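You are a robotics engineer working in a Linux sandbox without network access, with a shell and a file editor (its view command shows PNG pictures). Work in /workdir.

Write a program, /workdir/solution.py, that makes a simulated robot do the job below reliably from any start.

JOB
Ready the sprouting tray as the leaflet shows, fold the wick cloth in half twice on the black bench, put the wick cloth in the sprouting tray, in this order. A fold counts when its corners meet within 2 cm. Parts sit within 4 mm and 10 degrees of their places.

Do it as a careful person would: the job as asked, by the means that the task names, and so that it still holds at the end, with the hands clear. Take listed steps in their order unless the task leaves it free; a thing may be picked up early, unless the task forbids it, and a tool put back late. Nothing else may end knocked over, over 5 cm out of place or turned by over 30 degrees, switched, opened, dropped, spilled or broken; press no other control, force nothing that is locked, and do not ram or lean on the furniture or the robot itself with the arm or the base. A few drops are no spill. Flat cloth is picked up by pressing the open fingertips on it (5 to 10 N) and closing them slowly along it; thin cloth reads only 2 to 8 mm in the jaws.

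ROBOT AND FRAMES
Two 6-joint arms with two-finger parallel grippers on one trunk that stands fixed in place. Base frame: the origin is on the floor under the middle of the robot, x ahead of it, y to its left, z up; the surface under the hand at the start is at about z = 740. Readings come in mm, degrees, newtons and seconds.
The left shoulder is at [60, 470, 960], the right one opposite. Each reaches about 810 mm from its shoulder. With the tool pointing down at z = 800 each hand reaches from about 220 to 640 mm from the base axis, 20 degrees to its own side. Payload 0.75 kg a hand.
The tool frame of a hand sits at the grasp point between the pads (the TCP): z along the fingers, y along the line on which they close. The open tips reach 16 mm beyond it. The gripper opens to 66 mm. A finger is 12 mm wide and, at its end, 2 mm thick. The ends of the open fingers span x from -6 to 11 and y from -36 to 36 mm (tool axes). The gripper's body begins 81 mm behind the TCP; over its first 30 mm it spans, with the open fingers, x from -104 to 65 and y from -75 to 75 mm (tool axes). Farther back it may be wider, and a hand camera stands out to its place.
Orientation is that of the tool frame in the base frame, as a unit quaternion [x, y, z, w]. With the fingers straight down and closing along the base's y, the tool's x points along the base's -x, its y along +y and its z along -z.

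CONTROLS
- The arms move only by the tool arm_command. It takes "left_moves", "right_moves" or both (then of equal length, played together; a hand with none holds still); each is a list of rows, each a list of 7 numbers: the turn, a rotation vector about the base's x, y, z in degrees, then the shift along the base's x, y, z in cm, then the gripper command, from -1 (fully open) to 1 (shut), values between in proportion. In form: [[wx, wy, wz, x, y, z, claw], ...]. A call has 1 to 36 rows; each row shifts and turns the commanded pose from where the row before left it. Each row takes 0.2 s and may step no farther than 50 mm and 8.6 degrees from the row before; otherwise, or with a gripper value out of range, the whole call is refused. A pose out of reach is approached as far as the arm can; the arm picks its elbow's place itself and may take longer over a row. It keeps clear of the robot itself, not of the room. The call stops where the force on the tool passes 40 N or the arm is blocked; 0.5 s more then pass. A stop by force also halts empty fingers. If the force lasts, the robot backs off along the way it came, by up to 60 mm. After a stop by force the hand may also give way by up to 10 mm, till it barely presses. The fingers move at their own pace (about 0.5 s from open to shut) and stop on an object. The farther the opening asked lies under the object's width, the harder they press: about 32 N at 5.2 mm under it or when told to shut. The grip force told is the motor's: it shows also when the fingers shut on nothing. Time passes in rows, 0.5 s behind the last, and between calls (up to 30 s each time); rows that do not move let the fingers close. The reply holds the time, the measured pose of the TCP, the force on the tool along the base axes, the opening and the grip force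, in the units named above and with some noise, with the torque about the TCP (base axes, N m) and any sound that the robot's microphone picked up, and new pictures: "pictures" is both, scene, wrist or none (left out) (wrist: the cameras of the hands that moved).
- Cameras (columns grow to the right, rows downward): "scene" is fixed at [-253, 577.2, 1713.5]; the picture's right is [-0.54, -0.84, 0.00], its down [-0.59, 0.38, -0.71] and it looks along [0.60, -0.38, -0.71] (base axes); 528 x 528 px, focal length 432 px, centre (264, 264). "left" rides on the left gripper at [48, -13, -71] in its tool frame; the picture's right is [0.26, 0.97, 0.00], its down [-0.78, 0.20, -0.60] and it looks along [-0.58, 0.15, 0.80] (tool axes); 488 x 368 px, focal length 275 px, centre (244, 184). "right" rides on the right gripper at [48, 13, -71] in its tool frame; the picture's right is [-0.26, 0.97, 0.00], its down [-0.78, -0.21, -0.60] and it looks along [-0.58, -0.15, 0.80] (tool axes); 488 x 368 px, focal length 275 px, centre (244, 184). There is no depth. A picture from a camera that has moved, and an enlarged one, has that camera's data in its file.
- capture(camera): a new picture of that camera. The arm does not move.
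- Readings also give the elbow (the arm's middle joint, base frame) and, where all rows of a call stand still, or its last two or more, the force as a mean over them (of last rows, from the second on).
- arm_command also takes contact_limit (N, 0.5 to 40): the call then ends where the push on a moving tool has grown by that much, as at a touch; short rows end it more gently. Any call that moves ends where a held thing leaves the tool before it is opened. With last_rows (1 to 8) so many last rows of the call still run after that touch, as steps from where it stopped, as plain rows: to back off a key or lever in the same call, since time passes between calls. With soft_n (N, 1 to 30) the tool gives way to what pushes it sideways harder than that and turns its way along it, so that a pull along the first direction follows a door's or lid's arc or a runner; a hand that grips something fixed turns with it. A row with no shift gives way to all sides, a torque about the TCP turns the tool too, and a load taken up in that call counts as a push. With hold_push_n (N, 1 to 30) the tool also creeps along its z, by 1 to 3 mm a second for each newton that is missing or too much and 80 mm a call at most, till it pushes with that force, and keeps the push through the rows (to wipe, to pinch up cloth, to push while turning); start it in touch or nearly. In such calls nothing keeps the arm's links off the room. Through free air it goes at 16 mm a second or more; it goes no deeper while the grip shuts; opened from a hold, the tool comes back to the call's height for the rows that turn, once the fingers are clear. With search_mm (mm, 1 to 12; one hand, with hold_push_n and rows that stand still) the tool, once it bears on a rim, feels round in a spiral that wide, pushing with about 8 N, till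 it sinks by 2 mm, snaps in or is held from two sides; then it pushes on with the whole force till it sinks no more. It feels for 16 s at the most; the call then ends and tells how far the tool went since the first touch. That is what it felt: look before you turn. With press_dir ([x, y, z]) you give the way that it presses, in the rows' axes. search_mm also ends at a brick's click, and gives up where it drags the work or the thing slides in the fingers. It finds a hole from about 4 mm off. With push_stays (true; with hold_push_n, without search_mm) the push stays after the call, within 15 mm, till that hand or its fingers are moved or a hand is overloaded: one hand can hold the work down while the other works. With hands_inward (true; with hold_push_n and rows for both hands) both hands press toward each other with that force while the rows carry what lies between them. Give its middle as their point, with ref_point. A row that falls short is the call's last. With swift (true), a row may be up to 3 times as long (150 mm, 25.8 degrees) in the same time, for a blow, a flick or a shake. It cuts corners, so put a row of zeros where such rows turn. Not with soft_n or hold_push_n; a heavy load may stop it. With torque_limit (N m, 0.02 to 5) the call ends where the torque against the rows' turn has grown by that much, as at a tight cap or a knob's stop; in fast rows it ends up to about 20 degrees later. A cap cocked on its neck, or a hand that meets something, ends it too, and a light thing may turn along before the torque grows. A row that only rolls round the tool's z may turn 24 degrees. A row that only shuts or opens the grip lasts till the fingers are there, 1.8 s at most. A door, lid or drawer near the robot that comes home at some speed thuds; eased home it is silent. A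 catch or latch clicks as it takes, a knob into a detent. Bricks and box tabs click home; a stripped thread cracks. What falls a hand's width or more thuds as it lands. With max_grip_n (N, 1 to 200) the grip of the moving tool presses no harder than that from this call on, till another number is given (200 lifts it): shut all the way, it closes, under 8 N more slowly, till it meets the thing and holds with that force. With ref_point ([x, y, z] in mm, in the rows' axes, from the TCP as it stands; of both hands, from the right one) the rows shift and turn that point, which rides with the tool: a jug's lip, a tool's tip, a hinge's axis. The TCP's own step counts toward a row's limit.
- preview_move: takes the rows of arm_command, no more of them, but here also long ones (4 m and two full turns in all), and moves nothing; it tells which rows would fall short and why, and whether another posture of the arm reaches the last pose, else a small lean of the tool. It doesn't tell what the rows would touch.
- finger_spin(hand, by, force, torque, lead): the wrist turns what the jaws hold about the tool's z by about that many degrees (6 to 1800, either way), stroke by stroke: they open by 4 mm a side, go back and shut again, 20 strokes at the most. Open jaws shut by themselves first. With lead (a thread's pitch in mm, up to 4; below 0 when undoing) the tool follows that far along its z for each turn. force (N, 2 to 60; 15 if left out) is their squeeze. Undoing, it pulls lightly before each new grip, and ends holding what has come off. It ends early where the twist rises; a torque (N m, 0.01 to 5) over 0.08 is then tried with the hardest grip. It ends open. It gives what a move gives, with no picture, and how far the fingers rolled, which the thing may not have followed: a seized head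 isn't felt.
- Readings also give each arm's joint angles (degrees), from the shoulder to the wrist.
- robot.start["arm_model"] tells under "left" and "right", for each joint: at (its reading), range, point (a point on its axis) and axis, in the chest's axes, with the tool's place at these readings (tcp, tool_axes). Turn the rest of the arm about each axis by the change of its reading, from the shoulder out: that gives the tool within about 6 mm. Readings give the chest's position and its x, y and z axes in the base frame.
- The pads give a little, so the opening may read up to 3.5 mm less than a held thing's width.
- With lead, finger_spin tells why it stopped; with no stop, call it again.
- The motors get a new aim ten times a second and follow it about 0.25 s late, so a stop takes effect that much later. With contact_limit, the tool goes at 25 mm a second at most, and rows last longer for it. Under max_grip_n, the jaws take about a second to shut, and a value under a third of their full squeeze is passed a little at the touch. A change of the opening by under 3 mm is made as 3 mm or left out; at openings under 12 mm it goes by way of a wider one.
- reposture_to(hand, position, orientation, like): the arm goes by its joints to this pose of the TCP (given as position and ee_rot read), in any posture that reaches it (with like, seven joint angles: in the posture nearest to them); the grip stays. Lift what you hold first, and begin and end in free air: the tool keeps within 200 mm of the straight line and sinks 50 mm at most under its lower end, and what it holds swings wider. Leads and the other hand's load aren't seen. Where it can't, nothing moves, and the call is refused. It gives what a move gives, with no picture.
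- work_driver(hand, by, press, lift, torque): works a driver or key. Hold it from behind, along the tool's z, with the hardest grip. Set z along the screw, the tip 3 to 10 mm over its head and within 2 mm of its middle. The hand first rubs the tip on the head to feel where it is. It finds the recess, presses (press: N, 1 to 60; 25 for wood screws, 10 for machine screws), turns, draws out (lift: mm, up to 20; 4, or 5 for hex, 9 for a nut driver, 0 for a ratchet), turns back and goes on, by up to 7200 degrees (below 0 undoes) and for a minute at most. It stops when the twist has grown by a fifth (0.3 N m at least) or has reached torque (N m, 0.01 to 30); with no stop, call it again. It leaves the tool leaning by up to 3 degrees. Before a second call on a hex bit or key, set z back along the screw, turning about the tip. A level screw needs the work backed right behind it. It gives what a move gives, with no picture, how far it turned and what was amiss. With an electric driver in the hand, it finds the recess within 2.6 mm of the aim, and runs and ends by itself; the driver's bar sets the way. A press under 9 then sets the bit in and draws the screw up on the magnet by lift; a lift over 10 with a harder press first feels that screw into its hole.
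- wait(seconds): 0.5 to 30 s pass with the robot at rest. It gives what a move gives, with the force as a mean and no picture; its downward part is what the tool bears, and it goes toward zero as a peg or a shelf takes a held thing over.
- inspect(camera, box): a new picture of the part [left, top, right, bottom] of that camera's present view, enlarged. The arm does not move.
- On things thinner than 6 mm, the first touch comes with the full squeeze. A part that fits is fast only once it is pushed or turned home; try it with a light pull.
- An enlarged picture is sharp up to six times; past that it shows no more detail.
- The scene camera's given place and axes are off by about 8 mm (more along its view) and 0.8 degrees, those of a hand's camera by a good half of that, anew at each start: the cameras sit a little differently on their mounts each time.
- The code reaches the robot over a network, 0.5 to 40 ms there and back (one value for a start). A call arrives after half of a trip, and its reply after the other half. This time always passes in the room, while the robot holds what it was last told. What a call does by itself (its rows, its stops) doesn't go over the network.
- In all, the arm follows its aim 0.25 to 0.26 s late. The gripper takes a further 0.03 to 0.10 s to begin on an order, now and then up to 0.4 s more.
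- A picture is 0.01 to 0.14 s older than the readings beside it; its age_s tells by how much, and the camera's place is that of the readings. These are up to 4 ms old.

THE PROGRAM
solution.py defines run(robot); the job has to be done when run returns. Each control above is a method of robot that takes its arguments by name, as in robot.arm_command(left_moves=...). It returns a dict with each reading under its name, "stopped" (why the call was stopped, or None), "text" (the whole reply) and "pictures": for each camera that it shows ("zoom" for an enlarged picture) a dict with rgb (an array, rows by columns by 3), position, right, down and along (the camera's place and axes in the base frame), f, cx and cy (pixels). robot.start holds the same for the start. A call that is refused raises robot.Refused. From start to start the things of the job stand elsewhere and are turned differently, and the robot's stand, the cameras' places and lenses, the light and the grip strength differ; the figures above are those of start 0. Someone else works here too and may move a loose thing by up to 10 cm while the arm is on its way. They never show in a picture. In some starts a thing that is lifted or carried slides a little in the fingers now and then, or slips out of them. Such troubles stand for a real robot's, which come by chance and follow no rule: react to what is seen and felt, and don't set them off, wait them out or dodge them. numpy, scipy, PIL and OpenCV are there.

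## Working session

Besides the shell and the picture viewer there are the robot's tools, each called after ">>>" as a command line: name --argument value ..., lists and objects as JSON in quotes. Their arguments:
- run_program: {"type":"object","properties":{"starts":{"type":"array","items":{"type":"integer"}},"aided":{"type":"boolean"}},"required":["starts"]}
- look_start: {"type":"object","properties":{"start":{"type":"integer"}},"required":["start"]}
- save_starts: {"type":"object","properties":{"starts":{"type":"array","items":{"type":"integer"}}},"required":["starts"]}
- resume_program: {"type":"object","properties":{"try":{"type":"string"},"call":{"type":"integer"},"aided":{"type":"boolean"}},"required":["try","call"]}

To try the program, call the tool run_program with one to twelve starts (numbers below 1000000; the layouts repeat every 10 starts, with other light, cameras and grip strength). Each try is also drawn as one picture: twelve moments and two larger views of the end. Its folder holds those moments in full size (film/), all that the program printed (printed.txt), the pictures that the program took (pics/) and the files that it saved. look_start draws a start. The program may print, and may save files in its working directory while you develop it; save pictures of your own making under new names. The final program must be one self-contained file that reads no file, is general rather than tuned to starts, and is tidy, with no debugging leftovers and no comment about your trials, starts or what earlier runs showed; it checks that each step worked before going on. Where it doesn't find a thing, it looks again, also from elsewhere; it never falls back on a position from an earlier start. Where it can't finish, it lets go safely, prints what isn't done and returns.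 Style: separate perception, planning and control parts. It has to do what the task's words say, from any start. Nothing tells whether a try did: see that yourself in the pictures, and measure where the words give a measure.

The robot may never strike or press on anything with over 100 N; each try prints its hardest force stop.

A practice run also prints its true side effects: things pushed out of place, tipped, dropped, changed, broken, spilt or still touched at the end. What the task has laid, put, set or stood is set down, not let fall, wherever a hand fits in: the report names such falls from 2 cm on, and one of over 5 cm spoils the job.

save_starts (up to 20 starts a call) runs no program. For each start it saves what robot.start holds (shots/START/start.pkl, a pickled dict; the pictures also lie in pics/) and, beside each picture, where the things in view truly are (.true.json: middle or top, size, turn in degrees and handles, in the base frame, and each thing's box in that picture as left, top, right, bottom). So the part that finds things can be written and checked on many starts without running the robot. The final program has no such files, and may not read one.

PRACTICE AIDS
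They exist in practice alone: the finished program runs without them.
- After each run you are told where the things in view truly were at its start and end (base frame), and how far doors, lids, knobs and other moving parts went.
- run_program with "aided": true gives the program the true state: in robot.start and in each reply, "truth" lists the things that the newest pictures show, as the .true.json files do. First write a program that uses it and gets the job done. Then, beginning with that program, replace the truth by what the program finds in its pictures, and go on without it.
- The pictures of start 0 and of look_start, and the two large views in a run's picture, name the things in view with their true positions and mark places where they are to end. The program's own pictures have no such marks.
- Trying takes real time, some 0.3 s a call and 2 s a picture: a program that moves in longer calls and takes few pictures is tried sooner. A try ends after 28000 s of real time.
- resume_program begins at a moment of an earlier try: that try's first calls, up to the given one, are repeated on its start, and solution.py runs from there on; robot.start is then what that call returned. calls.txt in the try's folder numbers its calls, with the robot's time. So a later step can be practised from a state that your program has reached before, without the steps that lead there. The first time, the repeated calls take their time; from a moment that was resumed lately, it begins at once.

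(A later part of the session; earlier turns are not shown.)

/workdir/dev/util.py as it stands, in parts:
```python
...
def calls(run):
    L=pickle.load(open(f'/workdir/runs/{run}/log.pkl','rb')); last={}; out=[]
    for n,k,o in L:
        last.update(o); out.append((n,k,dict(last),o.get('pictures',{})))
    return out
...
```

View /workdir/view/a.png

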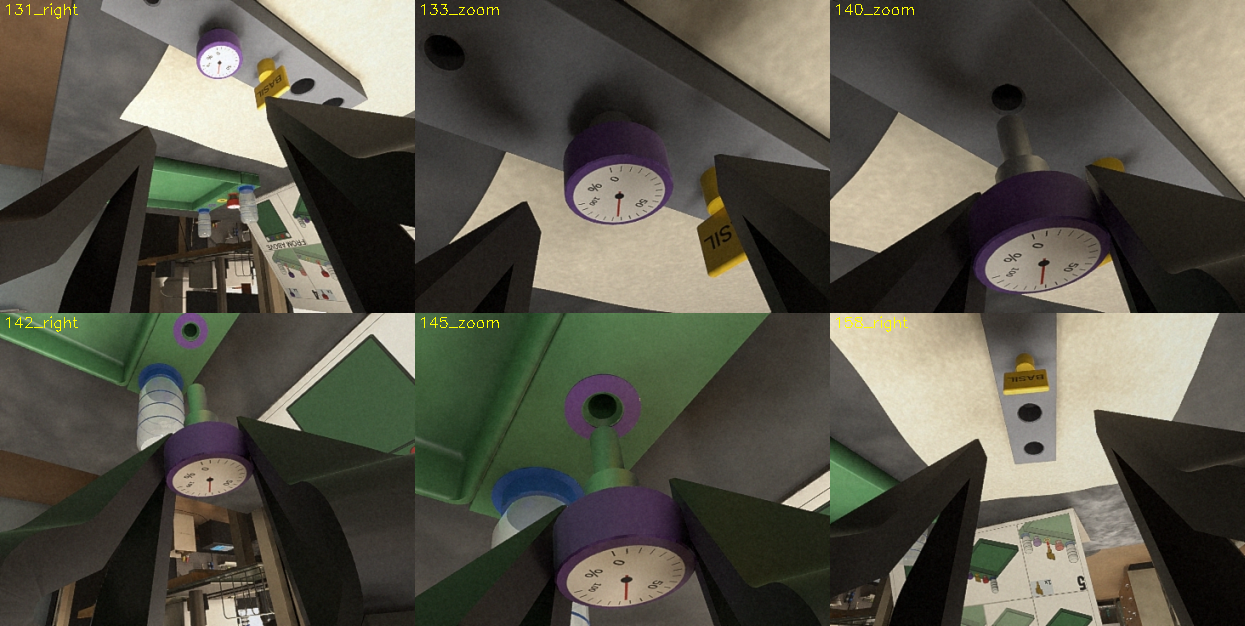

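```bash
cd /workdir/dev; cat > t1.py <<'E'
from util import *
C=calls('096_start0')
for i in (107,109,115,131):
    n,k,o,ps=C[i]; print(i,n,o['time_s'])
    for t in o['truth']:
        if t['name'] in('name stake','moisture meter','socket block'): print('     ',{k:v for k,v in t.items() if k!='box' and k!='in_picture'})
for i in range(110,115): print(C[i][1]); print(C[i][2]['text'][:300])
E
python3 t1.py | cut -c1-420; cat ../src/30_things.py
```

```text
107 capture 149.5
      {'name': 'name stake', 'centre': [402.0, -37.0, 775.0], 'size': [30.0, 14.0, 56.0], 'yaw': -89.0, 'tilt': 0, 'foot_top_z': [747.0, 803.0]}
      {'name': 'moisture meter', 'centre': [354.0, -37.0, 770.0], 'size': [30.0, 30.0, 46.0], 'yaw': -89.0, 'tilt': 0, 'foot_top_z': [747.0, 793.0]}
      {'name': 'socket block', 'centre': [402.0, -37.0, 754.0], 'size': [48.0, 240.0, 26.0], 'yaw': -89.0, 'tilt': 0, 'foot_top_z': [741.0, 767.0]}
109 inspect 150.9
      {'name': 'name stake', 'centre': [402.0, -37.0, 775.0], 'size': [30.0, 14.0, 56.0], 'yaw': -89.0, 'tilt': 0, 'foot_top_z': [747.0, 803.0]}
      {'name': 'moisture meter', 'centre': [354.0, -37.0, 770.0], 'size': [30.0, 30.0, 46.0], 'yaw': -89.0, 'tilt': 0, 'foot_top_z': [747.0, 793.0]}
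      {'name': 'socket block', 'centre': [402.0, -37.0, 754.0], 'size': [48.0, 240.0, 26.0], 'yaw': -89.0, 'tilt': 0, 'foot_top_z': [741.0, 767.0]}
115 inspect 158.4
      {'name': 'name stake', 'centre': [400.0, -47.0, 775.0], 'size': [30.0, 14.0, 56.0], 'yaw': -99.0, 'tilt': 0, 'foot_top_z': [747.0, 803.0]}
      {'name': 'moisture meter', 'centre': [354.0, -38.0, 800.0], 'size': [30.0, 30.0, 46.0], 'yaw': -87.0, 'tilt': 6, 'foot_top_z': [775.0, 825.0]}
      {'name': 'socket block', 'centre': [400.0, -48.0, 754.0], 'size': [48.0, 240.0, 26.0], 'yaw': -99.0, 'tilt': 0, 'foot_top_z': [741.0, 767.0]}
131 capture 183.0
      {'name': 'name stake', 'centre': [400.0, -47.0, 775.0], 'size': [30.0, 14.0, 56.0], 'yaw': -99.0, 'tilt': 0, 'foot_top_z': [747.0, 803.0]}
      {'name': 'moisture meter', 'centre': [618.0, -407.0, 769.0], 'size': [30.0, 30.0, 46.0], 'yaw': -79.0, 'tilt': 0, 'foot_top_z': [746.0, 792.0]}
      {'name': 'socket block', 'centre': [400.0, -48.0, 754.0], 'size': [48.0, 240.0, 26.0], 'yaw': -99.0, 'tilt': 0, 'foot_top_z': [741.0, 767.0]}
{'right_moves': [[-0.5435736901534239, 0.2409170731492508, 0.0743339543661898, -0.012822876496682057, -0.20702328814891757, -0.7196439687850216, -0.4545454545454546], [-0.005428011454115334, 0.026730260150917805, 0.18104030855456607, 0.1187704511277218, -0.15112543131490952, -0.44280126621267757, -0.4545454545454546], [-0.0069798072190396816, 0.03243302323400064, 0.2122439381608108, 0.1392245579295377, -0.17800021503
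time_s: 152.9
left_position: [388.2, 401.0, 1020.3]
left_ee_rot: [0.077, 0.997, -0.002, -0.001]
left_ft_force: [0.1, -0.3, -0.6]
left_wrist_torque: [0.01, -0.03, 0.07]
left_width: 65.8
left_gripper_force: 0.1
left_joint angles: [11.7, -3.9, 0.0, 102.3, 0.2, 81.7, 2.7]
left_elbow: [98.2, 462.0, 1263.
{'right_moves': [[-0.4212464571522195, -0.15788737013387422, -0.011734356834549303, 0.379667626896736, 0.16502587988258596, -0.32545006424684286, -0.4545454545454546]]}
time_s: 153.6
left_position: [388.2, 401.0, 1020.3]
left_ee_rot: [0.077, 0.997, -0.002, -0.001]
left_ft_force: [-0.1, 0.2, -0.5]
left_wrist_torque: [-0.02, -0.03, 0.02]
left_width: 65.8
left_gripper_force: 0.0
left_joint angles: [11.7, -3.9, 0.0, 102.3, 0.2, 81.7, 2.7]
left_elbow: [98.2, 462.0, 1263
{'right_moves': [[0.991229196229975, -0.1993792697426624, 0.3637389913670603, 0.0900174934951508, 0.3595249561417802, -0.04831473214335347, -0.4545454545454546]]}
time_s: 154.3
left_position: [388.2, 401.0, 1020.3]
left_ee_rot: [0.077, 0.997, -0.002, -0.001]
left_ft_force: [0.1, -0.4, -0.9]
left_wrist_torque: [0.03, -0.04, 0.02]
left_width: 65.8
left_gripper_force: 0.0
left_joint angles: [11.7, -3.9, 0.0, 102.3, 0.2, 81.7, 2.7]
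left_elbow: [98.2, 462.0, 1263.
{'right_moves': [[0.0, 0.0, 0.0, 0.0, 0.0, 0.0, 0.030303030303030276], [0.0, 0.0, 0.0, 0.0, 0.0, 0.0, 0.5151515151515151], [0.0, 0.0, 0.0, 0.0, 0.0, 0.0, 1.0]]}
time_s: 156.2
left_position: [388.2, 401.0, 1020.3]
left_ee_rot: [0.077, 0.997, -0.002, -0.001]
left_ft_force: [0.1, 0.1, -0.9]
left_mean force: [0.28, -0.36, -0.23]
left_wrist_torque: [0.02, -0.01, 0.02]
left_width: 65.8
left_gripper_force: 0.0
left_joint angles: [11.7, -3.9, 0.0, 102.3, 0.2, 81.7,
{'right_moves': [[1.056100265246278, -0.3277264907295378, -0.20746982886944662, 0.07677643471537862, 0.2797613651395864, 1.4952187314201069, 1.0], [0.017820056725701253, 0.03341289554941733, -0.03720067579572866, -0.01581862285107718, -0.006026897350341187, 0.4341939775272863, 1.0], [-0.00576042974522457, -0.020998509041675623, -0.011154387395846021, 0.0021211456878404535, -0.011674857555522066, 0.5202440127547561, 1
time_s: 158.4
left_position: [388.2, 401.0, 1020.3]
left_ee_rot: [0.077, 0.997, -0.002, -0.001]
left_ft_force: [0.2, -0.2, -0.5]
left_wrist_torque: [0.0, -0.01, 0.0]
left_width: 65.8
left_gripper_force: 0.1
left_joint angles: [11.7, -3.9, 0.0, 102.3, 0.2, 81.7, 2.7]
left_elbow: [98.2, 462.0, 1263.0]
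# ============================================================================
# Perception: the things of the job
# ============================================================================

SOCKET_TOP = 26.0       # height of the tray's and the rack's top over the bench
SEAT = 6.0              # height of a seated part's foot over the bench


@dataclass
class Kind:
    """A kind of part. Its frame has the origin at its foot and z along it."""
    name: str
    colour: str
    solids: list
    width: float        # across the place where it is held
    grip_height: float  # where the pads bear on it
    mark_height: float  # of the middle of its coloured portion
    stem: float         # radius of the portion that enters the socket
    height: float


def dial(name, colour):
    solids = [cylinder(4.0, (0, 20), "metal"), cylinder(7.0, (20, 34), "metal"),
              cylinder(15.0, (33.8, 46.2), colour), cylinder(12.8, (46.7, 46.8), "white")]
    return Kind(name, colour, solids, 30.0, 40.0, 41.0, 4.0, 46.0)


FEEDER = Kind("drip feeder", "blue",
              [cylinder(10.0, (0, 20), "blue"), cylinder(14.0, (20, 31), "blue"),
               cylinder(16.0, (34, 86), "clear", scale=np.inf),
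               *(cylinder(16.1, (z - 0.55, z + 0.55), "blue", scale=2.2) for z in (48, 60, 72))],
              32.0, 54.0, 25.0, 10.0, 86.0)
THERMOMETER = dial("dial thermometer", "red")
METER = dial("moisture meter", "purple")
STAKE = Kind("name stake", "yellow",
             [cylinder(4.0, (0, 20), "yellow"), cylinder(7.0, (20, 34), "yellow"),
              box((-1.5, 1.5), (-15, 15), (34.5, 56), "yellow")],
             30.0, 44.0, 40.0, 4.0, 56.0)


@dataclass
class Socket:
    kind: Kind
    at: tuple
    filled: bool

    @property
    def seat(self):
        return frame(None, [*self.at, SEAT])


class Holder:
    """The tray or the rack. Its frame lies on the bench under the middle socket."""

    def __init__(self, name, body, sockets, ringed):
        self.name, self.body, self.sockets, self.ringed = name, body, sockets, ringed
        self.pose = None

    def solids(self):
        solids = list(self.body)
        for socket in self.sockets:
            kind, top = socket.kind, SOCKET_TOP
            if self.ringed:
                solids.append(cylinder(kind.stem + 7.4, (top, top + 0.1), kind.colour, socket.at))
            if socket.filled:
                solids += [solid.placed(socket.seat) for solid in kind.solids[1:]]
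            else:
                bore = cylinder(kind.stem + 2.0, (top, top + 0.2), "green" if self.ringed else None, socket.at)
                solids.append(bore)
        return solids

    def placed_solids(self):
        return [solid.placed(self.pose) for solid in self.solids()]

    def marks(self):
        """The coloured spots by which it is known: their colours and places."""
        return [(s.kind.colour, np.array([*s.at, SEAT + s.kind.mark_height if s.filled else SOCKET_TOP]))
                for s in self.sockets if s.filled or self.ringed]


def empty_tray():
    body = [box((-21.5, 21.5), (-110, 110), (0, SOCKET_TOP), "green"),
            box((-241, -21.5), (-109.5, 109.5), (0, SOCKET_TOP - 0.7), "green")]
    kinds = (FEEDER, THERMOMETER, STAKE, METER, FEEDER)
    sockets = [Socket(kind, (0.0, 46.0 * (2 - i)), False) for i, kind in enumerate(kinds)]
    return Holder("sprouting tray", body, sockets, True)


def full_rack():
    body = [box((-120, 120), (-24, 24), (1, SOCKET_TOP), "grey")]
    kinds = (THERMOMETER, METER, STAKE, FEEDER, FEEDER)
    sockets = [Socket(kind, (48.0 * (i - 2), 0.0), True) for i, kind in enumerate(kinds)]
    return Holder("socket block", body, sockets, False)


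HUES = {"red": (2, 16, 0.42), "yellow": (48, 13, 0.5), "green": (122, 38, 0.18),
        "blue": (222, 22, 0.3), "purple": (283, 34, 0.22)}


def colour_mask(picture, colour):
    smooth = cv2.GaussianBlur(picture.colours, (0, 0), 0.7)
    hue, saturation, value = np.moveaxis(cv2.cvtColor(smooth, cv2.COLOR_RGB2HSV), -1, 0)
    middle, width, least = HUES[colour]
    return (np.abs(wrap(hue - middle)) < width) & (saturation > least) & (value > 45) & (picture.hidden == 0)


def colour_spots(picture, colour, z, sizes=(8.0, 60.0)):
    """Where spots of a colour and of about a part's size would lie at this height."""
    mask = cv2.morphologyEx(colour_mask(picture, colour).astype(np.uint8), cv2.MORPH_CLOSE, np.ones((3, 3)))
    _, _, stats, _ = cv2.connectedComponentsWithStats(mask)
    stats = stats[1:][stats[1:, cv2.CC_STAT_AREA] >= 8]
    places = picture.on_level(stats[:, :2] + stats[:, 2:4] / 2, z)
    size = stats[:, 2:4].max(1) * np.linalg.norm(places - picture.eye, axis=1) / picture.focal
    return places[(size > sizes[0]) & (size < sizes[1]) & (np.linalg.norm(places[:, :2], axis=1) < 1200)]


def covered_area(picture, mask, middle, span):
    """How much of a level square round a point is covered by the solid portions of a mask."""
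    solid = cv2.morphologyEx(mask.astype(np.uint8), cv2.MORPH_OPEN, np.ones((3, 3)))
    return 16.0 * picture.lookup(solid, picture.project(middle + grid(span * heading(0), span * heading(90), 4.0))).sum()


def guess_poses(picture, holder):
    """Poses that put the holder's coloured marks on spots in the picture, the best first."""
    marks = holder.marks()
    local = np.array([place for _, place in marks])
    spots = [colour_spots(picture, colour, BENCH_Z + place[2]) for colour, place in marks]
    guesses = []
    for i in range(len(marks)):
        for j in range(i):
            span = np.linalg.norm((local[i] - local[j])[:2])
            for a in spots[i]:
                for b in spots[j]:
                    stretch = np.linalg.norm((a - b)[:2]) / span
                    if not 0.7 < stretch < 1.35:
                        continue
                    axes = rotation([0, 0, azimuth_of(a - b) - azimuth_of(local[i] - local[j])])
                    middle = (local[i] + local[j]) / 2
                    places = (a + b) / 2 + (local - middle) @ axes.T * stretch
                    gaps = np.array([np.linalg.norm((s - p)[:, :2], axis=1).min(initial=99.0)
                                     for s, p in zip(spots, places)])
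                    if (gaps < 14).sum() >= min(3, len(marks)):
                        origin = np.r_[(places.mean(0) - axes @ local.mean(0))[:2], BENCH_Z]
                        guesses.append((np.minimum(gaps, 20).sum() + 10 * abs(stretch - 1), frame(axes, origin)))
    distinct = []
    for _, pose in sorted(guesses, key=lambda guess: guess[0]):
        if all(np.abs(difference(pose, other)).max() > 6 for other in distinct):
            distinct.append(pose)
    return distinct[:3]


def sight_holder(picture, holder, calibrated=True, others=(), anywhere=False):
    """Find the tray or the rack in a picture: where it was last, else by its colours, else anywhere round there."""
    spread = [12, 12, 3, 0.6, 0.6, 5] if calibrated else [25, 25, 15, 4, 4, 6]
    solids = holder.solids()

    def refine(pose):
        level = level_frame([*pose[:2, 3], BENCH_Z], yaw_of(pose))
        return fit_solids(picture, solids, pose, spread, (7, 6, 4, 3, 2, 1.3, 0.9), others, level)

    def swept(pose, span=26.0, turn=9.0, step=2.0):
        poses = [pose @ level_frame([0, 0, 0], yaw) for yaw in np.arange(-turn, turn + 0.1, 0.75 * step)]
        return sweep(picture, solids, poses, grid(span * heading(0), span * heading(90), step), step, others)[0]

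    sightings = []
    if holder.pose is not None:
        sightings.append(refine(holder.pose))
        if sightings[0].share > 0.7 and sightings[0].matched > 25:
            return sightings[0]
    for pose in [holder.pose] * len(sightings) + guess_poses(picture, holder):
        sightings.append(refine(swept(pose)))
        if sightings[-1].share > 0.75 and sightings[-1].matched > 60:
            break
    else:
        if anywhere and holder.pose is not None:
            sightings.append(refine(swept(swept(holder.pose, 120.0, 30.0, 4.0))))
    return max((s for s in sightings if s.share > 0.55 and s.matched > 40), key=lambda s: s.matched, default=None)


def sight_held(picture, kind, pose):
    """Fit a part that is pinched in the fingers, where it may have slid or swung."""
    (across, closing, along), pinch = picture.tool[:3, :3].T, carry(picture.tool, PAD)
    ways = np.array([np.r_[np.radians(np.cross(turn, pose[:3, 3] - pinch)), turn]
                     for turn in (2.0 * across, 3.0 * closing, 2.0 * along)]
                    + [np.r_[slide, 0, 0, 0] for slide in (2.0 * across, 0.8 * closing, 2.0 * along)])
    spread, reaches = ways.T @ ways, (2.0, 1.5, 1.0, 0.8, 0.6)
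    best = fit_solids(picture, kind.solids, pose, spread, reaches)
    if best.share < 0.8:
        poses = [turned(pose, closing * angle, pinch) for angle in np.arange(-36, 37, 3)]
        starts = sweep(picture, kind.solids, poses, grid(10 * across, 16 * along, 1.0), 1.0)[:5]
        fits = [fit_solids(picture, kind.solids, start, spread, reaches) for start in starts]
        best = max([best] + fits, key=lambda fit: fit.share)
    return best if best.share > 0.5 else None


def sight_seated(picture, kind, seat, others):
    """Fit a part that should stand in a socket."""
    sighting = fit_solids(picture, kind.solids[1:], seat, [0.7, 0.7, 4.0, 1.0, 1.0, 6.0], (3, 2, 1.2, 0.8), others)
    return sighting if sighting.share > 0.55 else None
```

```bash
cd /workdir; cat src/20_vision.py
```

```text
# ============================================================================
# Perception: pictures, and fitting solids to their edges
# ============================================================================

def colour_features(rgb):
    """Two measures of tint that do not depend on the light's strength, and brightness."""
    r, g, b = np.moveaxis(np.log(np.asarray(rgb, np.float32) + 12.0), -1, 0)
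    return np.stack([r - g, b - (r + g) / 2, (r + g + b) / 6], -1)


class Picture:
    """A picture, with the pose that its camera is believed to have."""

    def __init__(self, data, camera=None):
        self.rgb = np.ascontiguousarray(data["rgb"], dtype=np.uint8)
        self.colours = self.rgb.astype(np.float32)
        self.focal = float(data["f"])
        self.centre = np.array([data["cx"], data["cy"]], float)
        self.size = np.array(self.rgb.shape[1::-1])
        self.camera = stated_camera(data) if camera is None else camera
        self.tool = None
        self.joints = None
        self.hidden = np.zeros(self.rgb.shape[:2], np.uint8)

    @property
    def eye(self):
        return self.camera[:3, 3]

    def project(self, points):
        local = (np.asarray(points, float) - self.eye) @ self.camera[:3, :3]
        return local[..., :2] / np.maximum(local[..., 2:], 1.0) * self.focal + self.centre

    def scale_at(self, point):
        """Pixels per mm."""
        return self.focal / np.linalg.norm(point - self.eye)

    def rays(self, pixels):
        flat = (np.asarray(pixels, float) - self.centre) / self.focal
        return unit(np.concatenate([flat, np.ones_like(flat[..., :1])], -1) @ self.camera[:3, :3].T)

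    def on_level(self, pixels, z):
        """Where the pixels' rays meet a level plane; very far off if they do not."""
        rays = self.rays(pixels)
        return self.eye + rays * ((z - self.eye[2]) / np.minimum(rays[..., 2], -1e-3))[..., None]

    def lookup(self, image, pixels):
        column, row = np.moveaxis(np.clip(pixels, 0, self.size - 1).astype(int), -1, 0)
        return image[row, column]

    def shows(self, pixels, margin=2.0):
        inside = np.all((pixels > margin) & (pixels < self.size - margin), -1)
        return inside & (self.lookup(self.hidden, pixels) == 0)

    def sample(self, pixels):
        """Colours at a two-dimensional array of pixels."""
        grid = (pixels - 0.5).astype(np.float32)
        return cv2.remap(self.colours, grid[..., 0], grid[..., 1], cv2.INTER_LINEAR,
                         borderMode=cv2.BORDER_REPLICATE)

    def hide_fingers(self, opening):
        for sign in (1, -1):
            corners = []
            for height, margin in ((-1.0, 1.2), (25.0, 1.8), (45.0, 4.0), (68.0, 9.0)):
                for x in (7.8 + 0.205 * height + margin, -1.9 - 0.365 * height - margin):
                    for y in (-0.8, 2.4 + 0.43 * height + margin):
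                        corners.append([x, sign * (opening / 2 + y), FINGERTIP[2] - height])
            pixels = np.clip(self.project(carry(self.tool, corners)), -20000, 20000)
            cv2.fillConvexPoly(self.hidden, cv2.convexHull(pixels.astype(np.int32)), 1)


def stated_camera(data):
    axes = np.stack([data["right"], data["down"], data["along"]], 1)
    return frame(Rotation.from_matrix(axes).as_matrix(), data["position"])


def stated_tool(reply, side):
    return frame(Rotation.from_quat(reply[side + "_ee_rot"]).as_matrix(), reply[side + "_position"])


COLOURS = {
    "red": (205, 55, 40), "purple": (120, 65, 150), "yellow": (230, 180, 40),
    "blue": (45, 90, 175), "green": (75, 130, 75), "white": (240, 240, 240),
    "clear": (150, 150, 150), "grey": (120, 120, 120), "metal": (np.nan, np.nan, np.nan),
}


@dataclass
class Solid:
    """A box between two corners, or the upright cylinder inside that box.

    Its edges are looked for only in pictures with at least the given scale, in
    pixels per mm. A solid of no colour only hides what is behind it.
    """
    low: np.ndarray
    high: np.ndarray
    colour: str
    round: bool = False
    scale: float = 0.0
    pose: np.ndarray = field(default_factory=lambda: np.eye(4))

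    def placed(self, pose, traced=True):
        return Solid(self.low, self.high, self.colour, self.round, self.scale if traced else np.inf, pose @ self.pose)

    def hit(self, eye, rays):
        """Distance along each ray to the solid (inf for a miss), and the face that it meets."""
        start = carry(inverse(self.pose), eye)
        rays = rays @ self.pose[:3, :3] + 1e-12
        a, b = (self.low - start) / rays, (self.high - start) / rays
        near, far = np.minimum(a, b), np.maximum(a, b)
        if self.round:
            offset = (start - (self.low + self.high) / 2)[:2]
            square = (rays[:, :2] ** 2).sum(1)
            middle = -(rays[:, :2] @ offset) / square
            spread = middle ** 2 - (offset @ offset - ((self.high[0] - self.low[0]) / 2) ** 2) / square
            half = np.where(spread > 0, np.sqrt(np.abs(spread)), -1.0)
            near[:, :2], far[:, :2] = (middle - half)[:, None], (middle + half)[:, None]
        enter = near.max(1)
        return np.where((enter < far.min(1)) & (enter > 0), enter, np.inf), near.argmax(1)

    def edges(self, eye):
        """Points on the edges and on the outline, each with the edge's direction."""
        middle, size = (self.low + self.high) / 2, self.high - self.low
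        points, directions = [], []

        def add_line(start, direction, length):
            count = int(np.clip(length / 2.5, 2, 30))
            along = (np.arange(count) + 0.5) / count * length
            points.append(start + along[:, None] * direction)
            directions.append(np.tile(direction, (count, 1)))

        if self.round:
            radius = size[0] / 2
            angles = np.linspace(0, 2 * np.pi, int(16 + 1.5 * radius), endpoint=False)
            spokes = np.stack([np.cos(angles), np.sin(angles), 0 * angles], 1)
            for z in ([self.high[2]] if size[2] < 1 else [self.low[2], self.high[2]]):
                points.append([middle[0], middle[1], z] + radius * spokes)
                directions.append(np.cross(UP, spokes))
            offset = carry(inverse(self.pose), eye) - middle
            if size[2] >= 1 and np.hypot(*offset[:2]) > radius:
                grazing = np.degrees(np.arccos(radius / np.hypot(*offset[:2])))
                for sign in (1, -1):
                    foot = middle - UP * size[2] / 2 + radius * heading(azimuth_of(offset) + sign * grazing)
                    add_line(foot, UP, size[2])
        else:
            for axis in np.flatnonzero(size > 5):
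                for corner in ((0, 0), (0, 1), (1, 0), (1, 1)):
                    add_line(self.low + np.insert(corner, axis, 0) * size, np.eye(3)[axis], size[axis])
        return carry(self.pose, np.vstack(points)), np.vstack(directions) @ self.pose[:3, :3].T


def box(x, y, z, colour):
    low, high = np.array([x, y, z], float).T
    return Solid(low, high, colour)


def cylinder(radius, z, colour, at=(0.0, 0.0), scale=0.0):
    low = np.array([at[0] - radius, at[1] - radius, z[0]], float)
    high = np.array([at[0] + radius, at[1] + radius, z[1]], float)
    return Solid(low, high, colour, True, scale)


def first_hits(solids, eye, rays):
    """For each ray the index of the nearest solid (-1 for none), its face and its distance."""
    hits = [solid.hit(eye, rays) for solid in solids]
    distances, faces = np.array([h[0] for h in hits]), np.array([h[1] for h in hits])
    nearest, each = distances.argmin(0), np.arange(len(rays))
    distance = distances[nearest, each]
    return np.where(np.isfinite(distance), nearest, -1), faces[nearest, each], distance


def image_normals(picture, points, directions):
    pixels = picture.project(points)
    along = unit(picture.project(points + 0.05 * directions) - pixels)
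    return pixels, np.stack([-along[:, 1], along[:, 0]], 1)


def visible_edges(picture, solids):
    """Edge points that the picture should show, with their direction and change of colour."""
    traced = [(i, *s.edges(picture.eye)) for i, s in enumerate(solids)
              if s.colour and picture.scale_at(carry(s.pose, (s.low + s.high) / 2)) > s.scale]
    owner = np.concatenate([np.full(len(points), i) for i, points, _ in traced])
    points, directions = np.vstack([t[1] for t in traced]), np.vstack([t[2] for t in traced])
    pixels, normals = image_normals(picture, points, directions)
    distance = np.linalg.norm(points - picture.eye, axis=1)
    step = normals * (0.3 * picture.focal / distance)[:, None]
    (a, face_a, far_a), (b, face_b, far_b) = (
        first_hits(solids, picture.eye, picture.rays(pixels + sign * step)) for sign in (-1, 1))
    names = np.array([s.colour or "" for s in solids] + ["grey"])
    crease = (a == b) & (face_a != face_b) & (names[a] == "grey")
    keep = picture.shows(pixels) & ((a == owner) | (b == owner)) & (names[a] != "") & (names[b] != "")
    keep &= crease | (names[a] != names[b]) | ((a < 0) != (b < 0))
    keep &= np.abs(np.minimum(far_a, far_b) - distance) < 4.0
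    features = colour_features([COLOURS[name or "grey"] for name in names])
    features[-1, 2] = np.nan
    change = np.nan_to_num(features[b] - features[a])
    change[np.linalg.norm(change, axis=1) < 0.2] = 0.0
    return points[keep], directions[keep], unit(change[keep])


def find_edges(picture, pixels, normals, changes, reach):
    """Look along each normal for an edge of the expected kind: its offset, and whether there is one."""
    offsets = np.arange(-reach - 2.0, reach + 2.01, 0.5)
    profiles = picture.sample(pixels[:, None] + offsets[None, :, None] * normals[:, None])
    strength = np.linalg.norm(gaussian_filter1d(profiles, 1.8, axis=1, order=1), axis=-1)
    slopes = unit(gaussian_filter1d(colour_features(profiles), 2.2, axis=1, order=1))
    agreement = np.where(changes.any(1)[:, None], (slopes * changes[:, None]).sum(-1), 1.0)
    peak = (strength >= np.roll(strength, 1, 1)) & (strength > np.roll(strength, -1, 1))
    score = np.sqrt(strength) * peak * (agreement > 0.3) * agreement * np.exp(-0.5 * (offsets / reach) ** 2)
    score[:, np.abs(offsets) > reach] = 0.0
    best, each = np.clip(score.argmax(1), 1, len(offsets) - 2), np.arange(len(pixels))
    before, top, after = (strength[each, best + k] for k in (-1, 0, 1))
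    fine = np.clip(0.5 * (before - after) / np.minimum(before - 2 * top + after, -1e-6), -1, 1)
    offset = offsets[best] + 0.5 * fine
    found = (score[each, best] > 0) & (top > 1.5) & picture.shows(pixels + offset[:, None] * normals)
    return offset, found


@dataclass
class Sighting:
    """A thing's pose as fitted in one picture."""
    picture: Picture
    pose: np.ndarray
    covariance: np.ndarray
    matched: int
    share: float


def fit_pose(picture, edges_at, pose, spread, reaches, expected=None):
    """Move a pose till the edges that edges_at(pose) lists lie on those in the picture.

    spread tells how far it may lie from the expected pose, as six deviations
    or as their covariance; reaches are the searches' lengths in pixels.
    """
    expected = pose if expected is None else expected
    prior = np.linalg.inv(spread if np.ndim(spread) == 2 else np.diag(np.square(spread, dtype=float)))
    information, close = prior, np.zeros(1, bool)
    for reach in reaches:
        points, directions, changes = edges_at(pose)
        if len(points) < 6:
            return Sighting(picture, pose, np.linalg.inv(prior), 0, 0.0)
        pixels, normals = image_normals(picture, points, directions)
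        offset, found = find_edges(picture, pixels, normals, changes, reach)
        targets = pixels + offset[:, None] * normals
        local = carry(inverse(pose), points)

        def misses(trial):
            return ((picture.project(carry(trial, local)) - targets) * normals).sum(1)

        noise = max(0.8, reach / 3.0)
        for tolerance in (reach / 2.0, reach / 3.0, reach / 4.0):
            miss = misses(pose)
            jacobian = np.stack([(misses(nudged(pose, 0.01 * e)) - miss) / 0.01 for e in np.eye(6)], 1)
            weight = found / (1 + (miss / tolerance) ** 2) ** 2 / noise ** 2
            information = jacobian.T @ (weight[:, None] * jacobian) + prior
            pull = jacobian.T @ (weight * miss) + prior @ difference(pose, expected)
            pose = nudged(pose, -np.linalg.solve(information, pull))
        close = found & (np.abs(misses(pose)) < max(1.0, reach / 2.5))
    return Sighting(picture, pose, np.linalg.inv(information), int(close.sum()), float(close.mean()))


def fit_solids(picture, solids, pose, spread, reaches, others=(), expected=None):
    """Fit a thing made of solids, with reaches in mm; others are placed solids that may hide it."""
    reaches = np.maximum(2.0, np.multiply(reaches, picture.scale_at(pose[:3, 3])))
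    others = [solid.placed(np.eye(4), traced=False) for solid in others]

    def edges_at(trial):
        return visible_edges(picture, [solid.placed(trial) for solid in solids] + others)

    return fit_pose(picture, edges_at, pose, spread, reaches, expected)


def sweep(picture, solids, poses, shifts, step, others=()):
    """Each pose, moved by the shift with which its edges agree best with the picture; the best of them first."""
    blur = max(1.2, 0.65 * step * picture.scale_at(poses[0][:3, 3]))
    smooth = cv2.GaussianBlur(colour_features(picture.rgb), (0, 0), blur)
    down, across = (slope * blur for slope in np.gradient(smooth, axis=(0, 1)))
    others = [solid.placed(np.eye(4), traced=False) for solid in others]
    trials = []
    for pose in poses:
        edges = visible_edges(picture, [solid.placed(pose) for solid in solids] + others)
        points, directions, changes = (data[::1 + len(data) // 150] for data in edges)
        _, normals = image_normals(picture, points, directions)
        pixels = picture.project(points + shifts[:, None])
        slopes = picture.lookup(across, pixels) * normals[:, :1] + picture.lookup(down, pixels) * normals[:, 1:]
        scores = np.where(changes.any(1), np.tanh((slopes * changes).sum(-1) / 0.07),
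                          0.6 * np.tanh(np.abs(slopes[..., 2]) / 0.05))
        scores = (scores * picture.shows(pixels)).sum(1) * len(edges[0]) / max(len(points), 1)
        trials.append((scores.max(), shifted(pose, shifts[scores.argmax()])))
    return [pose for _, pose in sorted(trials, key=lambda trial: -trial[0])]


def grid(first, second, step):
    """Shifts a step apart that fill the parallelogram spanned by two vectors, either way."""
    a, b = (np.linspace(-1, 1, 2 * int(np.linalg.norm(v) / step) + 1)[:, None] * v for v in (first, second))
    return (a[:, None] + b).reshape(-1, 3)


def finger_edges(opening):
    """The fingertips' outline in the tool frame: points, and directions with the finger on one hand."""
    points, directions = [], []
    for sign in (1, -1):
        front, back = np.array([7.8, opening / 2, FINGERTIP[2]]), np.array([-1.9, opening / 2, FINGERTIP[2]])
        for start, line, first, last, count in (
                (front + [0, 2.4, 0], np.array([8.2, 17.15, -40.0]), 0.05, 0.7, 12),
                (front, back - front, 0.15, 0.85, 6),
                (back, np.array([-14.6, 4.1, -40.0]), 0.05, 1.0, 14)):
            points.append((start + np.linspace(first, last, count)[:, None] * line) * [1, sign, 1])
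            way = -1.0 if count == 12 else 1.0
            directions.append(np.tile(unit(line) * [1, sign, 1] * way * sign, (count, 1)))
    return np.vstack(points), np.vstack(directions)


def find_camera_mount(data, tool, opening):
    """The hand camera's true pose in the tool frame, from the fingertips in its picture."""
    picture = Picture(data, inverse(tool) @ stated_camera(data))
    points, directions = finger_edges(opening)
    _, normals = image_normals(picture, points, directions)
    shifts = np.mgrid[-14:14.1:1.0, -14:14.1:1.0, -15:15.1:2.5].reshape(3, -1).T @ picture.camera[:3, :3].T
    pixels = picture.project(points + shifts[:, None])
    light = cv2.GaussianBlur(colour_features(picture.rgb)[..., 2], (0, 0), 0.7)
    contrast = picture.lookup(light, pixels + 4 * normals) - picture.lookup(light, pixels - 4 * normals)
    guess = frame(None, shifts[np.clip(contrast, -0.25, 0.3).sum(1).argmax()])
    lighter = np.tile(UP, (len(points), 1))
    fit = fit_pose(picture, lambda pose: (carry(pose, points), directions @ pose[:3, :3].T, lighter),
                   guess, [15, 15, 15, 0.5, 0.5, 0.5], (8, 5, 3, 2, 2), np.eye(4))
    return inverse(fit.pose) @ picture.camera, fit.share
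```

```bash
cd /workdir/dev; cat ../src/10_model.py ../src/50_control.py ../src/60_plan.py
```

```text
# ============================================================================
# The robot's model: kinematics and the errors of its readings
# ============================================================================

FULL_OPENING = 66.0
FINGERTIP = np.array([3.0, 0.0, 15.5])      # middle of the fingers' end, tool frame
PAD = np.array([2.0, 0.0, 5.0])             # where the pads bear on a part


class ArmModel:
    """Tells where a hand and its camera truly are, given what the motors read."""

    JOINTS = [0, 1, 3, 4, 5, 6]
    OFFSET_SPREAD = np.array([0.7, 2.0, 2.0, 2.5, 3.0, 2.5])
    BEND_SPREAD = np.array([1.0, 1.0])
    MOUNT_TURN_SPREAD = 0.3

    def __init__(self, start, side):
        data = start["arm_model"][side]
        chest = np.array(start["chest position"], float)
        self.home = np.array(data["at"], float)[self.JOINTS]
        self.limits = np.array(data["range"], float)[self.JOINTS]
        self.points = np.array(data["point"], float)[self.JOINTS] + chest
        self.axes = unit(np.array(data["axis"], float)[self.JOINTS])
        axes = Rotation.from_matrix(np.array(data["tool_axes"]).T).as_matrix()
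        self.tool = frame(axes, data["tcp"] + chest)
        self.shoulder = self.points[1]
        self.hand_length = np.linalg.norm(self.tool[:3, 3] - self.points[4])
        upper = self.points[2] - self.shoulder
        self.upper_length = np.linalg.norm(upper)
        self.fore_length = np.linalg.norm(self.points[4] - self.points[2])
        self.least_rise = np.radians(90.0 - angle_between(upper, UP) - (self.limits[1, 1] - self.home[1]))
        self.errors = np.zeros(8)
        self.rise = 0.0         # what a touch has shown the hand to be higher still, in the posture at hand
        self.mount = np.eye(4)

    def forward(self, joints, with_jacobian=False):
        pose, axes, points = np.eye(4), [], []
        for axis, point, angle in zip(self.axes, self.points, joints - self.home):
            axes.append(pose[:3, :3] @ axis)
            points.append(carry(pose, point))
            turn = rotation(axis * angle)
            pose = pose @ frame(turn, point - turn @ point)
        pose = pose @ self.tool
        if not with_jacobian:
            return pose
        linear = np.radians(np.cross(axes, pose[:3, 3] - points))
        return pose, np.vstack([linear.T, np.transpose(axes)])

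    def solve(self, pose, joints):
        """The joint angles for a pose, in the posture nearest to the given one."""
        weights = np.array([1.0, 1.0, 1.0, 3.0, 3.0, 3.0])
        joints = np.array(joints, float)
        for _ in range(60):
            now, jacobian = self.forward(joints, True)
            miss = difference(pose, now) * weights
            if np.abs(miss).max() < 0.01:
                break
            jacobian = jacobian * weights[:, None]
            step = np.linalg.solve(jacobian.T @ jacobian + 0.01 * np.eye(6), jacobian.T @ miss)
            joints += step * min(1.0, 12.0 / np.abs(step).max())
        return joints

    def refined(self, joints, pose):
        """Joint angles that agree best with their own rounded readings and with the tool's."""
        now, jacobian = self.forward(joints, True)
        weights = np.array([0.5, 0.5, 0.5, 0.7, 0.7, 0.7])
        jacobian = jacobian * weights[:, None]
        return joints + np.linalg.solve(jacobian.T @ jacobian + np.eye(6), jacobian.T @ (difference(pose, now) * weights))

    def joint_errors(self, joints, errors):
        """Fixed offsets, and the bend of shoulder and elbow under their weight."""
        upper = np.sin(np.radians(joints[1] + 11.0))
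        fore = np.sin(np.radians(joints[1] + joints[2]))
        bend = np.zeros(6)
        bend[1] = errors[6] * (0.6 * upper + 0.4 * fore)
        bend[2] = errors[7] * fore
        return errors[:6] + bend

    def true_pose(self, joints, errors=None):
        errors = self.errors if errors is None else errors
        return shifted(self.forward(joints + self.joint_errors(joints, errors)), UP * self.rise)

    def reading_for(self, pose, joints):
        """The joint readings at which the tool truly has this pose."""
        true = self.solve(shifted(pose, -UP * self.rise), joints + self.joint_errors(joints, self.errors))
        for _ in range(2):
            joints = true - self.joint_errors(joints, self.errors)
        return joints

    def winding(self, joints):
        """Roughly the tool's azimuth, counted on past half a turn."""
        return self.axes[0, 2] * (joints[0] - joints[5] - joints[3] * np.cos(np.radians(joints[4])))

    def spare_reach(self, pose):
        """How much farther the arm could stretch with the tool in this pose."""
        wrist = pose[:3, 3] - self.hand_length * pose[:3, 2] - self.shoulder
        out = np.hypot(*wrist[:2])
        rise = max(np.arctan2(wrist[2], out), self.least_rise)
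        return self.fore_length - np.hypot(out - self.upper_length * np.cos(rise),
                                           wrist[2] - self.upper_length * np.sin(rise))

    def swivel(self, angle):
        """Take the whole arm to stand turned by this much more. Returns the change to what it has seen so far."""
        self.errors[0] += angle * self.axes[0, 2]
        return turned(np.eye(4), UP * angle, self.points[0])

    def calibrate(self, sightings):
        """Fit the errors to sightings of one thing that stands still on the bench.

        Returns the thing's pose and the worst remaining misfit, in standard deviations, or None if it is too bad.
        """
        play = np.diag(np.array([0.8, 0.8, 0.8, 0.2, 0.2, 0.2]) ** 2)
        whiten = [np.linalg.cholesky(np.linalg.inv(s.covariance + play)).T for s in sightings]
        seen = [inverse(s.picture.camera) @ s.pose for s in sightings]
        last = sightings[-1].pose
        spread = np.r_[self.OFFSET_SPREAD, self.BEND_SPREAD, [self.MOUNT_TURN_SPREAD] * 3]

        def turned_mount(x):
            return frame(rotation(x[8:11]), FINGERTIP) @ frame(None, -FINGERTIP) @ self.mount

        def thing(x):
            return level_frame([last[0, 3] + x[11], last[1, 3] + x[12], BENCH_Z], yaw_of(last) + x[13])

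        def misfit(x):
            mount, place = turned_mount(x), thing(x)
            parts = [w @ difference(self.true_pose(s.picture.joints, x[:8]) @ mount @ relative, place)
                     for s, relative, w in zip(sightings, seen, whiten)]
            return np.concatenate(parts + [x[:11] / spread])

        best = least_squares(misfit, np.r_[self.errors, np.zeros(6)], loss="soft_l1", f_scale=2.0)
        if len(sightings) < 4 or np.abs(best.fun).max() > 7.0:
            return last, None
        self.errors, self.mount = best.x[:8], turned_mount(best.x)
        return thing(best.x), float(np.abs(best.fun).max())


# ============================================================================
# Control: moving the hands
# ============================================================================

PLAY = np.array([0.27, 0.72, 0.38, 0.15, 0.18, 0.1])     # a joint's lag behind its command, by friction
STIFFNESS = np.array([0.75, 4.0, 3.5, 0.18, 0.65, 0.18])  # N m per degree
FAST, STEADY, SLOW = 38.0, 18.0, 6.0                      # mm per row
SHUT = 0.0
OUT_OF_REACH = "out of reach"


def span(a, b):
    """How far apart two poses are, with a degree counting as 5.5 mm."""
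    step = difference(b, a)
    return max(np.linalg.norm(step[:3]), 5.5 * np.linalg.norm(step[3:]), 1e-3)


def spaced(routes, speed):
    """Poses, one for each row, along routes that are travelled together with a gentle start and stop."""
    legs = np.max([[span(a, b) for a, b in zip(route, route[1:])] for route in routes], 0)
    marks = np.r_[0.0, np.cumsum(legs)]
    count = int(np.ceil(marks[-1] / speed)) + (marks[-1] > 0.6 * speed) + (marks[-1] > 3 * speed)
    pace = np.minimum(np.minimum(np.arange(count) + 0.7, count - 0.5 - np.arange(count)) / 2.0, 1.0)
    rows = [[] for _ in routes]
    for done in np.cumsum(pace) / pace.sum() * marks[-1]:
        leg = min(np.searchsorted(marks, done) - 1, len(legs) - 1)
        for route, poses in zip(routes, rows):
            poses.append(nudged(route[leg], difference(route[leg + 1], route[leg]) * (done - marks[leg]) / legs[leg]))
    return rows


class Hand:
    """One arm with its gripper and camera. All its poses are true ones, not readings."""

    def __init__(self, body, side):
        self.body, self.side = body, side
        self.sign = 1.0 if side == "left" else -1.0
        self.model = ArmModel(body.robot.start, side)
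        self.slack = np.zeros(6)      # where in the friction's play each joint's command lies
        self.sag = np.zeros(6)        # what is added to the commands to bear the load
        self.strain = np.zeros(6)     # how far the commands lie beyond something that the hand presses on
        self.load = 0.0
        self.aperture = FULL_OPENING
        self.read(body.robot.start)

    def read(self, reply):
        rough = np.array(reply[self.side + "_joint angles"], float)[ArmModel.JOINTS]
        joints = self.model.refined(rough, stated_tool(reply, self.side))
        if self.strain.any():
            self.strain = self.strain - (joints - self.joints)
        self.joints = joints
        self.opening = float(reply[self.side + "_width"])
        self.force = np.array(reply[self.side + "_ft_force"], float)

    @property
    def pose(self):
        return self.model.true_pose(self.joints)

    @property
    def tip(self):
        return carry(self.pose, FINGERTIP)

    def commands(self, poses):
        """Joint commands, from the present one on, that overcome friction and load along the poses."""
        joints, slack = self.joints, self.slack
        commands = [joints + slack + self.sag + self.strain]
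        for pose in poses:
            previous, joints = joints, self.model.reading_for(pose, joints)
            slack = np.clip(slack + 8.0 * (joints - previous), -PLAY, PLAY)
            lever = np.degrees(self.model.forward(joints, True)[1][2]) / 1000.0
            self.sag = self.load * lever / STIFFNESS
            commands.append(joints + slack + self.sag)
        self.slack = slack
        return commands

    def can_follow(self, *poses):
        """Whether the robot would go through the poses, which it does not where it would come too near itself."""
        joints = [self.joints]
        for pose in poses:
            joints.append(self.model.reading_for(pose, joints[-1]))
        aims = [self.model.forward(each) for each in joints]
        rows = [self.body.row(difference(b, a), self.aperture) for a, b in zip(aims, aims[1:])]
        return "fall short" not in self.body.robot.preview_move(**{self.side + "_moves": rows})["text"]

    def picture(self, data):
        picture = Picture(data, self.pose @ self.model.mount)
        picture.tool, picture.joints = self.pose, self.joints
        picture.hide_fingers(self.opening)
        return picture

    def look(self, window=None):
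        """A new picture; with a window (left, top, right, bottom) an enlarged one."""
        if window is None:
            return self.picture(self.body.call("capture", camera=self.side)["pictures"][self.side])
        box = [int(edge) for edge in window]
        return self.picture(self.body.call("inspect", camera=self.side, box=box)["pictures"]["zoom"])

    def move(self, *poses, speed=FAST, **options):
        return self.body.move({self: poses}, speed, **options)

    def shift(self, vector, speed=STEADY, **options):
        return self.move(shifted(self.pose, vector), speed=speed, **options)

    def set_opening(self, opening, rows=1):
        self.body.set_openings({self: opening}, rows)

    def settle(self, pose, point=FINGERTIP, level=1.8, height=2.5):
        """Bring a point that rides with the tool to where it is in the pose; the wrist does the last of it."""
        goal = carry(pose, point)
        for attempt in range(6):
            now = self.pose
            miss = goal - carry(now, point)
            askew = np.linalg.norm(difference(pose, now)[3:])
            lenience = 1.0 + 0.15 * attempt
            if abs(miss[2]) > height * lenience or np.linalg.norm(miss[:2]) > 4.0 or askew > 2.0 * lenience:
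                stopped = self.move(pose, speed=STEADY)
            elif np.linalg.norm(miss[:2]) > level * lenience:
                wrist = now[:3, 3] - self.model.hand_length * now[:3, 2]
                lever = carry(now, point) - wrist
                step = np.r_[miss[:2], -(miss[:2] @ lever[:2]) / lever[2]]
                turn = np.degrees(np.cross(lever, step)) / (lever @ lever)
                stopped = self.move(turned(now, turn, wrist), speed=STEADY)
            else:
                return True
            if stopped:
                break
        return False


class Body:
    """Both hands, and the calls to the robot."""

    def __init__(self, robot):
        self.robot = robot
        self.hands = {side: Hand(self, side) for side in ("left", "right")}

    def call(self, control, **arguments):
        reply = getattr(self.robot, control)(**arguments)
        for hand in self.hands.values():
            if hand.side + "_position" in reply:
                hand.read(reply)
        return reply

    def move(self, routes, speed=FAST, **options):
        """Move hands together through their poses, passing over rows that lie just out of reach.

        Returns why the move was stopped, or None.
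        """
        tracks = dict(zip(routes, spaced([[hand.pose, *poses] for hand, poses in routes.items()], speed)))
        for _ in range(4):
            stopped = self.follow(tracks, **options)
            if stopped != OUT_OF_REACH:
                break
            gaps = sum(np.array([span(hand.pose, pose) for pose in poses]) for hand, poses in tracks.items())
            if gaps[-1] < 25.0:
                return None
            tracks = {hand: poses[min(gaps.argmin() + 2, len(poses) - 1):] for hand, poses in tracks.items()}
        return stopped

    def follow(self, tracks, pressing=False, opening=None, **options):
        """Move hands together through poses that lie a row apart, in free air or pressing on something.

        If an opening is given, the fingers go to it on the way.
        """
        before = {hand: (hand.joints, hand.slack) for hand in tracks}
        steps, goals = {}, {}
        for hand, poses in tracks.items():
            commands = hand.commands(poses)
            goals[hand] = commands[-1] - hand.slack - hand.sag
            aims = [hand.model.forward(joints) for joints in commands]
            steps[hand] = np.array([difference(b, a) for a, b in zip(aims, aims[1:])])
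        pieces = np.max([np.maximum(np.linalg.norm(s[:, :3], axis=1) / 49.0, np.linalg.norm(s[:, 3:], axis=1) / 8.4)
                         for s in steps.values()], 0).astype(int) + 1
        rows = {}
        for hand, some in steps.items():
            widths = np.linspace(hand.aperture, hand.aperture if opening is None else opening, pieces.sum() + 1)
            rows[hand] = list(map(self.row, np.repeat(some / pieces[:, None], pieces, 0), widths[1:]))
            hand.aperture = widths[-1]
        stopped = self.send(rows, **options)
        for hand, (joints, slack) in before.items():
            moved = hand.joints - joints
            short = np.zeros(6) if stopped else goals[hand] - hand.joints
            hand.strain = short * pressing
            stuck = (np.abs(moved) < 0.08) & (not pressing)
            hand.slack = np.where(stuck, np.clip(hand.slack + short, -0.85 * PLAY, 0.85 * PLAY), hand.slack)
        return stopped

    def set_openings(self, openings, count=1):
        rows = {hand: [self.row(np.zeros(6), width) for width in np.linspace(hand.aperture, opening, count + 1)[1:]]
                for hand, opening in openings.items()}
        for hand, opening in openings.items():
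            hand.aperture = opening
        self.send(rows)
        if any(opening == SHUT and hand.opening > 60 for hand, opening in openings.items()):
            self.call("wait", seconds=0.5)

    def pinch(self, hands, push):
        """Press the open fingertips on what is under them and close them slowly along it."""
        for _ in range(3):
            for hand in hands:
                hand.load = -push
            self.follow({hand: [hand.pose] * 2 for hand in hands}, pressing=True)
            count = max(int((max(hand.opening for hand in hands) - 14.0) / 7.0) + 1, 1)
            rows = {}
            for hand in hands:
                widths = np.linspace(hand.opening, min(hand.opening, 14.0), count + 1)[1:]
                rows[hand] = [self.row(np.zeros(6), width) for width in (*widths, SHUT)]
            stopped = self.send(rows)
            for hand in hands:
                hand.load, hand.aperture = 0.0, max(hand.opening, 12.0) if stopped else SHUT
            if not stopped:
                return

    def send(self, rows, **options):
        for first in range(0, len(next(iter(rows.values()))), 36):
            moves = {hand.side + "_moves": some[first:first + 36] for hand, some in rows.items()}
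            reply = self.call("arm_command", **moves, **options)
            stopped = reply["stopped"] or (OUT_OF_REACH if OUT_OF_REACH in reply["text"] else None)
            if stopped:
                for hand in rows:
                    hand.slack, hand.sag, hand.strain = np.zeros((3, 6))
                return stopped
        return None

    @staticmethod
    def row(step, opening):
        claw = np.clip(1.0 - 2.0 * opening / FULL_OPENING, -1.0, 1.0)
        return [float(value) for value in (*step[3:], *(step[:3] / 10.0), claw)]


# ============================================================================
# Planning: poses for looking, gripping and travelling
# ============================================================================

TRAVEL_Z = 930.0        # the fingertips clear everything but the leaflet at this height


def bearing(hand, point):
    return azimuth_of(np.asarray(point) - hand.model.shoulder)


def aimed(point, azimuth, tilt, offset=FINGERTIP):
    """The tool pose that puts a point of the tool frame on a point of the room."""
    return tool_pose(point, azimuth, tilt) @ frame(None, -np.asarray(offset, float))


def easy_tilt(hand, places, least, most, offset=FINGERTIP):
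    """The least tilt with which the hand reaches each (point, azimuth) with a well bent elbow."""
    for tilt in np.arange(least, most + 0.1):
        spare = min(hand.model.spare_reach(aimed(point, azimuth, tilt, offset)) for point, azimuth in places)
        if spare > 60.0:
            break
    if spare < 5.0:
        raise Trouble(f"the {hand.side} hand cannot reach {np.round(places[0][0])}")
    return tilt


def view_pose(hand, point, azimuth, tilt, offset):
    """A pose from which the camera sees the point at the given place of the tool frame."""
    for _ in range(12):
        pose = aimed(point, azimuth, tilt, offset)
        if hand.model.spare_reach(pose) > 10.0:
            break
        tilt, offset = min(tilt + 3.0, 40.0), np.add(offset, [-4.0, 0.0, 4.0])
    return pose


def within_reach(hand, pose):
    """The pose, drawn toward the shoulder as far as is needed."""
    missing = 8.0 - hand.model.spare_reach(pose)
    return shifted(pose, -heading(bearing(hand, pose[:3, 3])) * 1.1 * max(missing, 0.0))


def leaned(pose, vector):
    return turned(pose, vector, carry(pose, FINGERTIP))


def eased(hand, pose, toward, spare=15.0):
    """The pose, with the wrist swung about the fingertips toward a direction as far as is needed to reach it."""
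    for angle in range(60):
        trial = leaned(pose, np.cross(UP, unit(toward)) * angle)
        if hand.model.spare_reach(trial) > spare:
            break
    return trial


def raised(hand, pose, z):
    """The pose with the fingertips at least that high."""
    return within_reach(hand, shifted(pose, UP * max(0.0, z - carry(pose, FINGERTIP)[2])))


def backed(pose, distance):
    return pose @ frame(None, [0.0, 0.0, -distance])


def twist(pose, about):
    """The azimuth of the pose once it is set upright, within half a turn of a given one."""
    x, _, z = pose[:3, :3].T
    return about + wrap(azimuth_of(z * x[2] / (z[2] - 1.0) - x) - about)


def over(hand, pose, z=TRAVEL_Z):
    """A route to the pose that crosses the bench at that height, and turns the wrist the way that it can go."""
    start, end = raised(hand, hand.pose, z), raised(hand, pose, z)
    middle = nudged(start, difference(end, start) / 2)
    first, last = twist(start, hand.model.winding(hand.joints)), twist(end, bearing(hand, end[:3, 3]))
    if abs(last - first) > 120.0:
        middle = within_reach(hand, tool_pose(middle[:3, 3], (first + last) / 2, 0.0))
    return [start, middle, end, pose]


def rest_pose(hand):
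    return tool_pose(hand.model.shoulder + [330.0, -70.0 * hand.sign, 40.0], -10.0 * hand.sign, 0.0)
```

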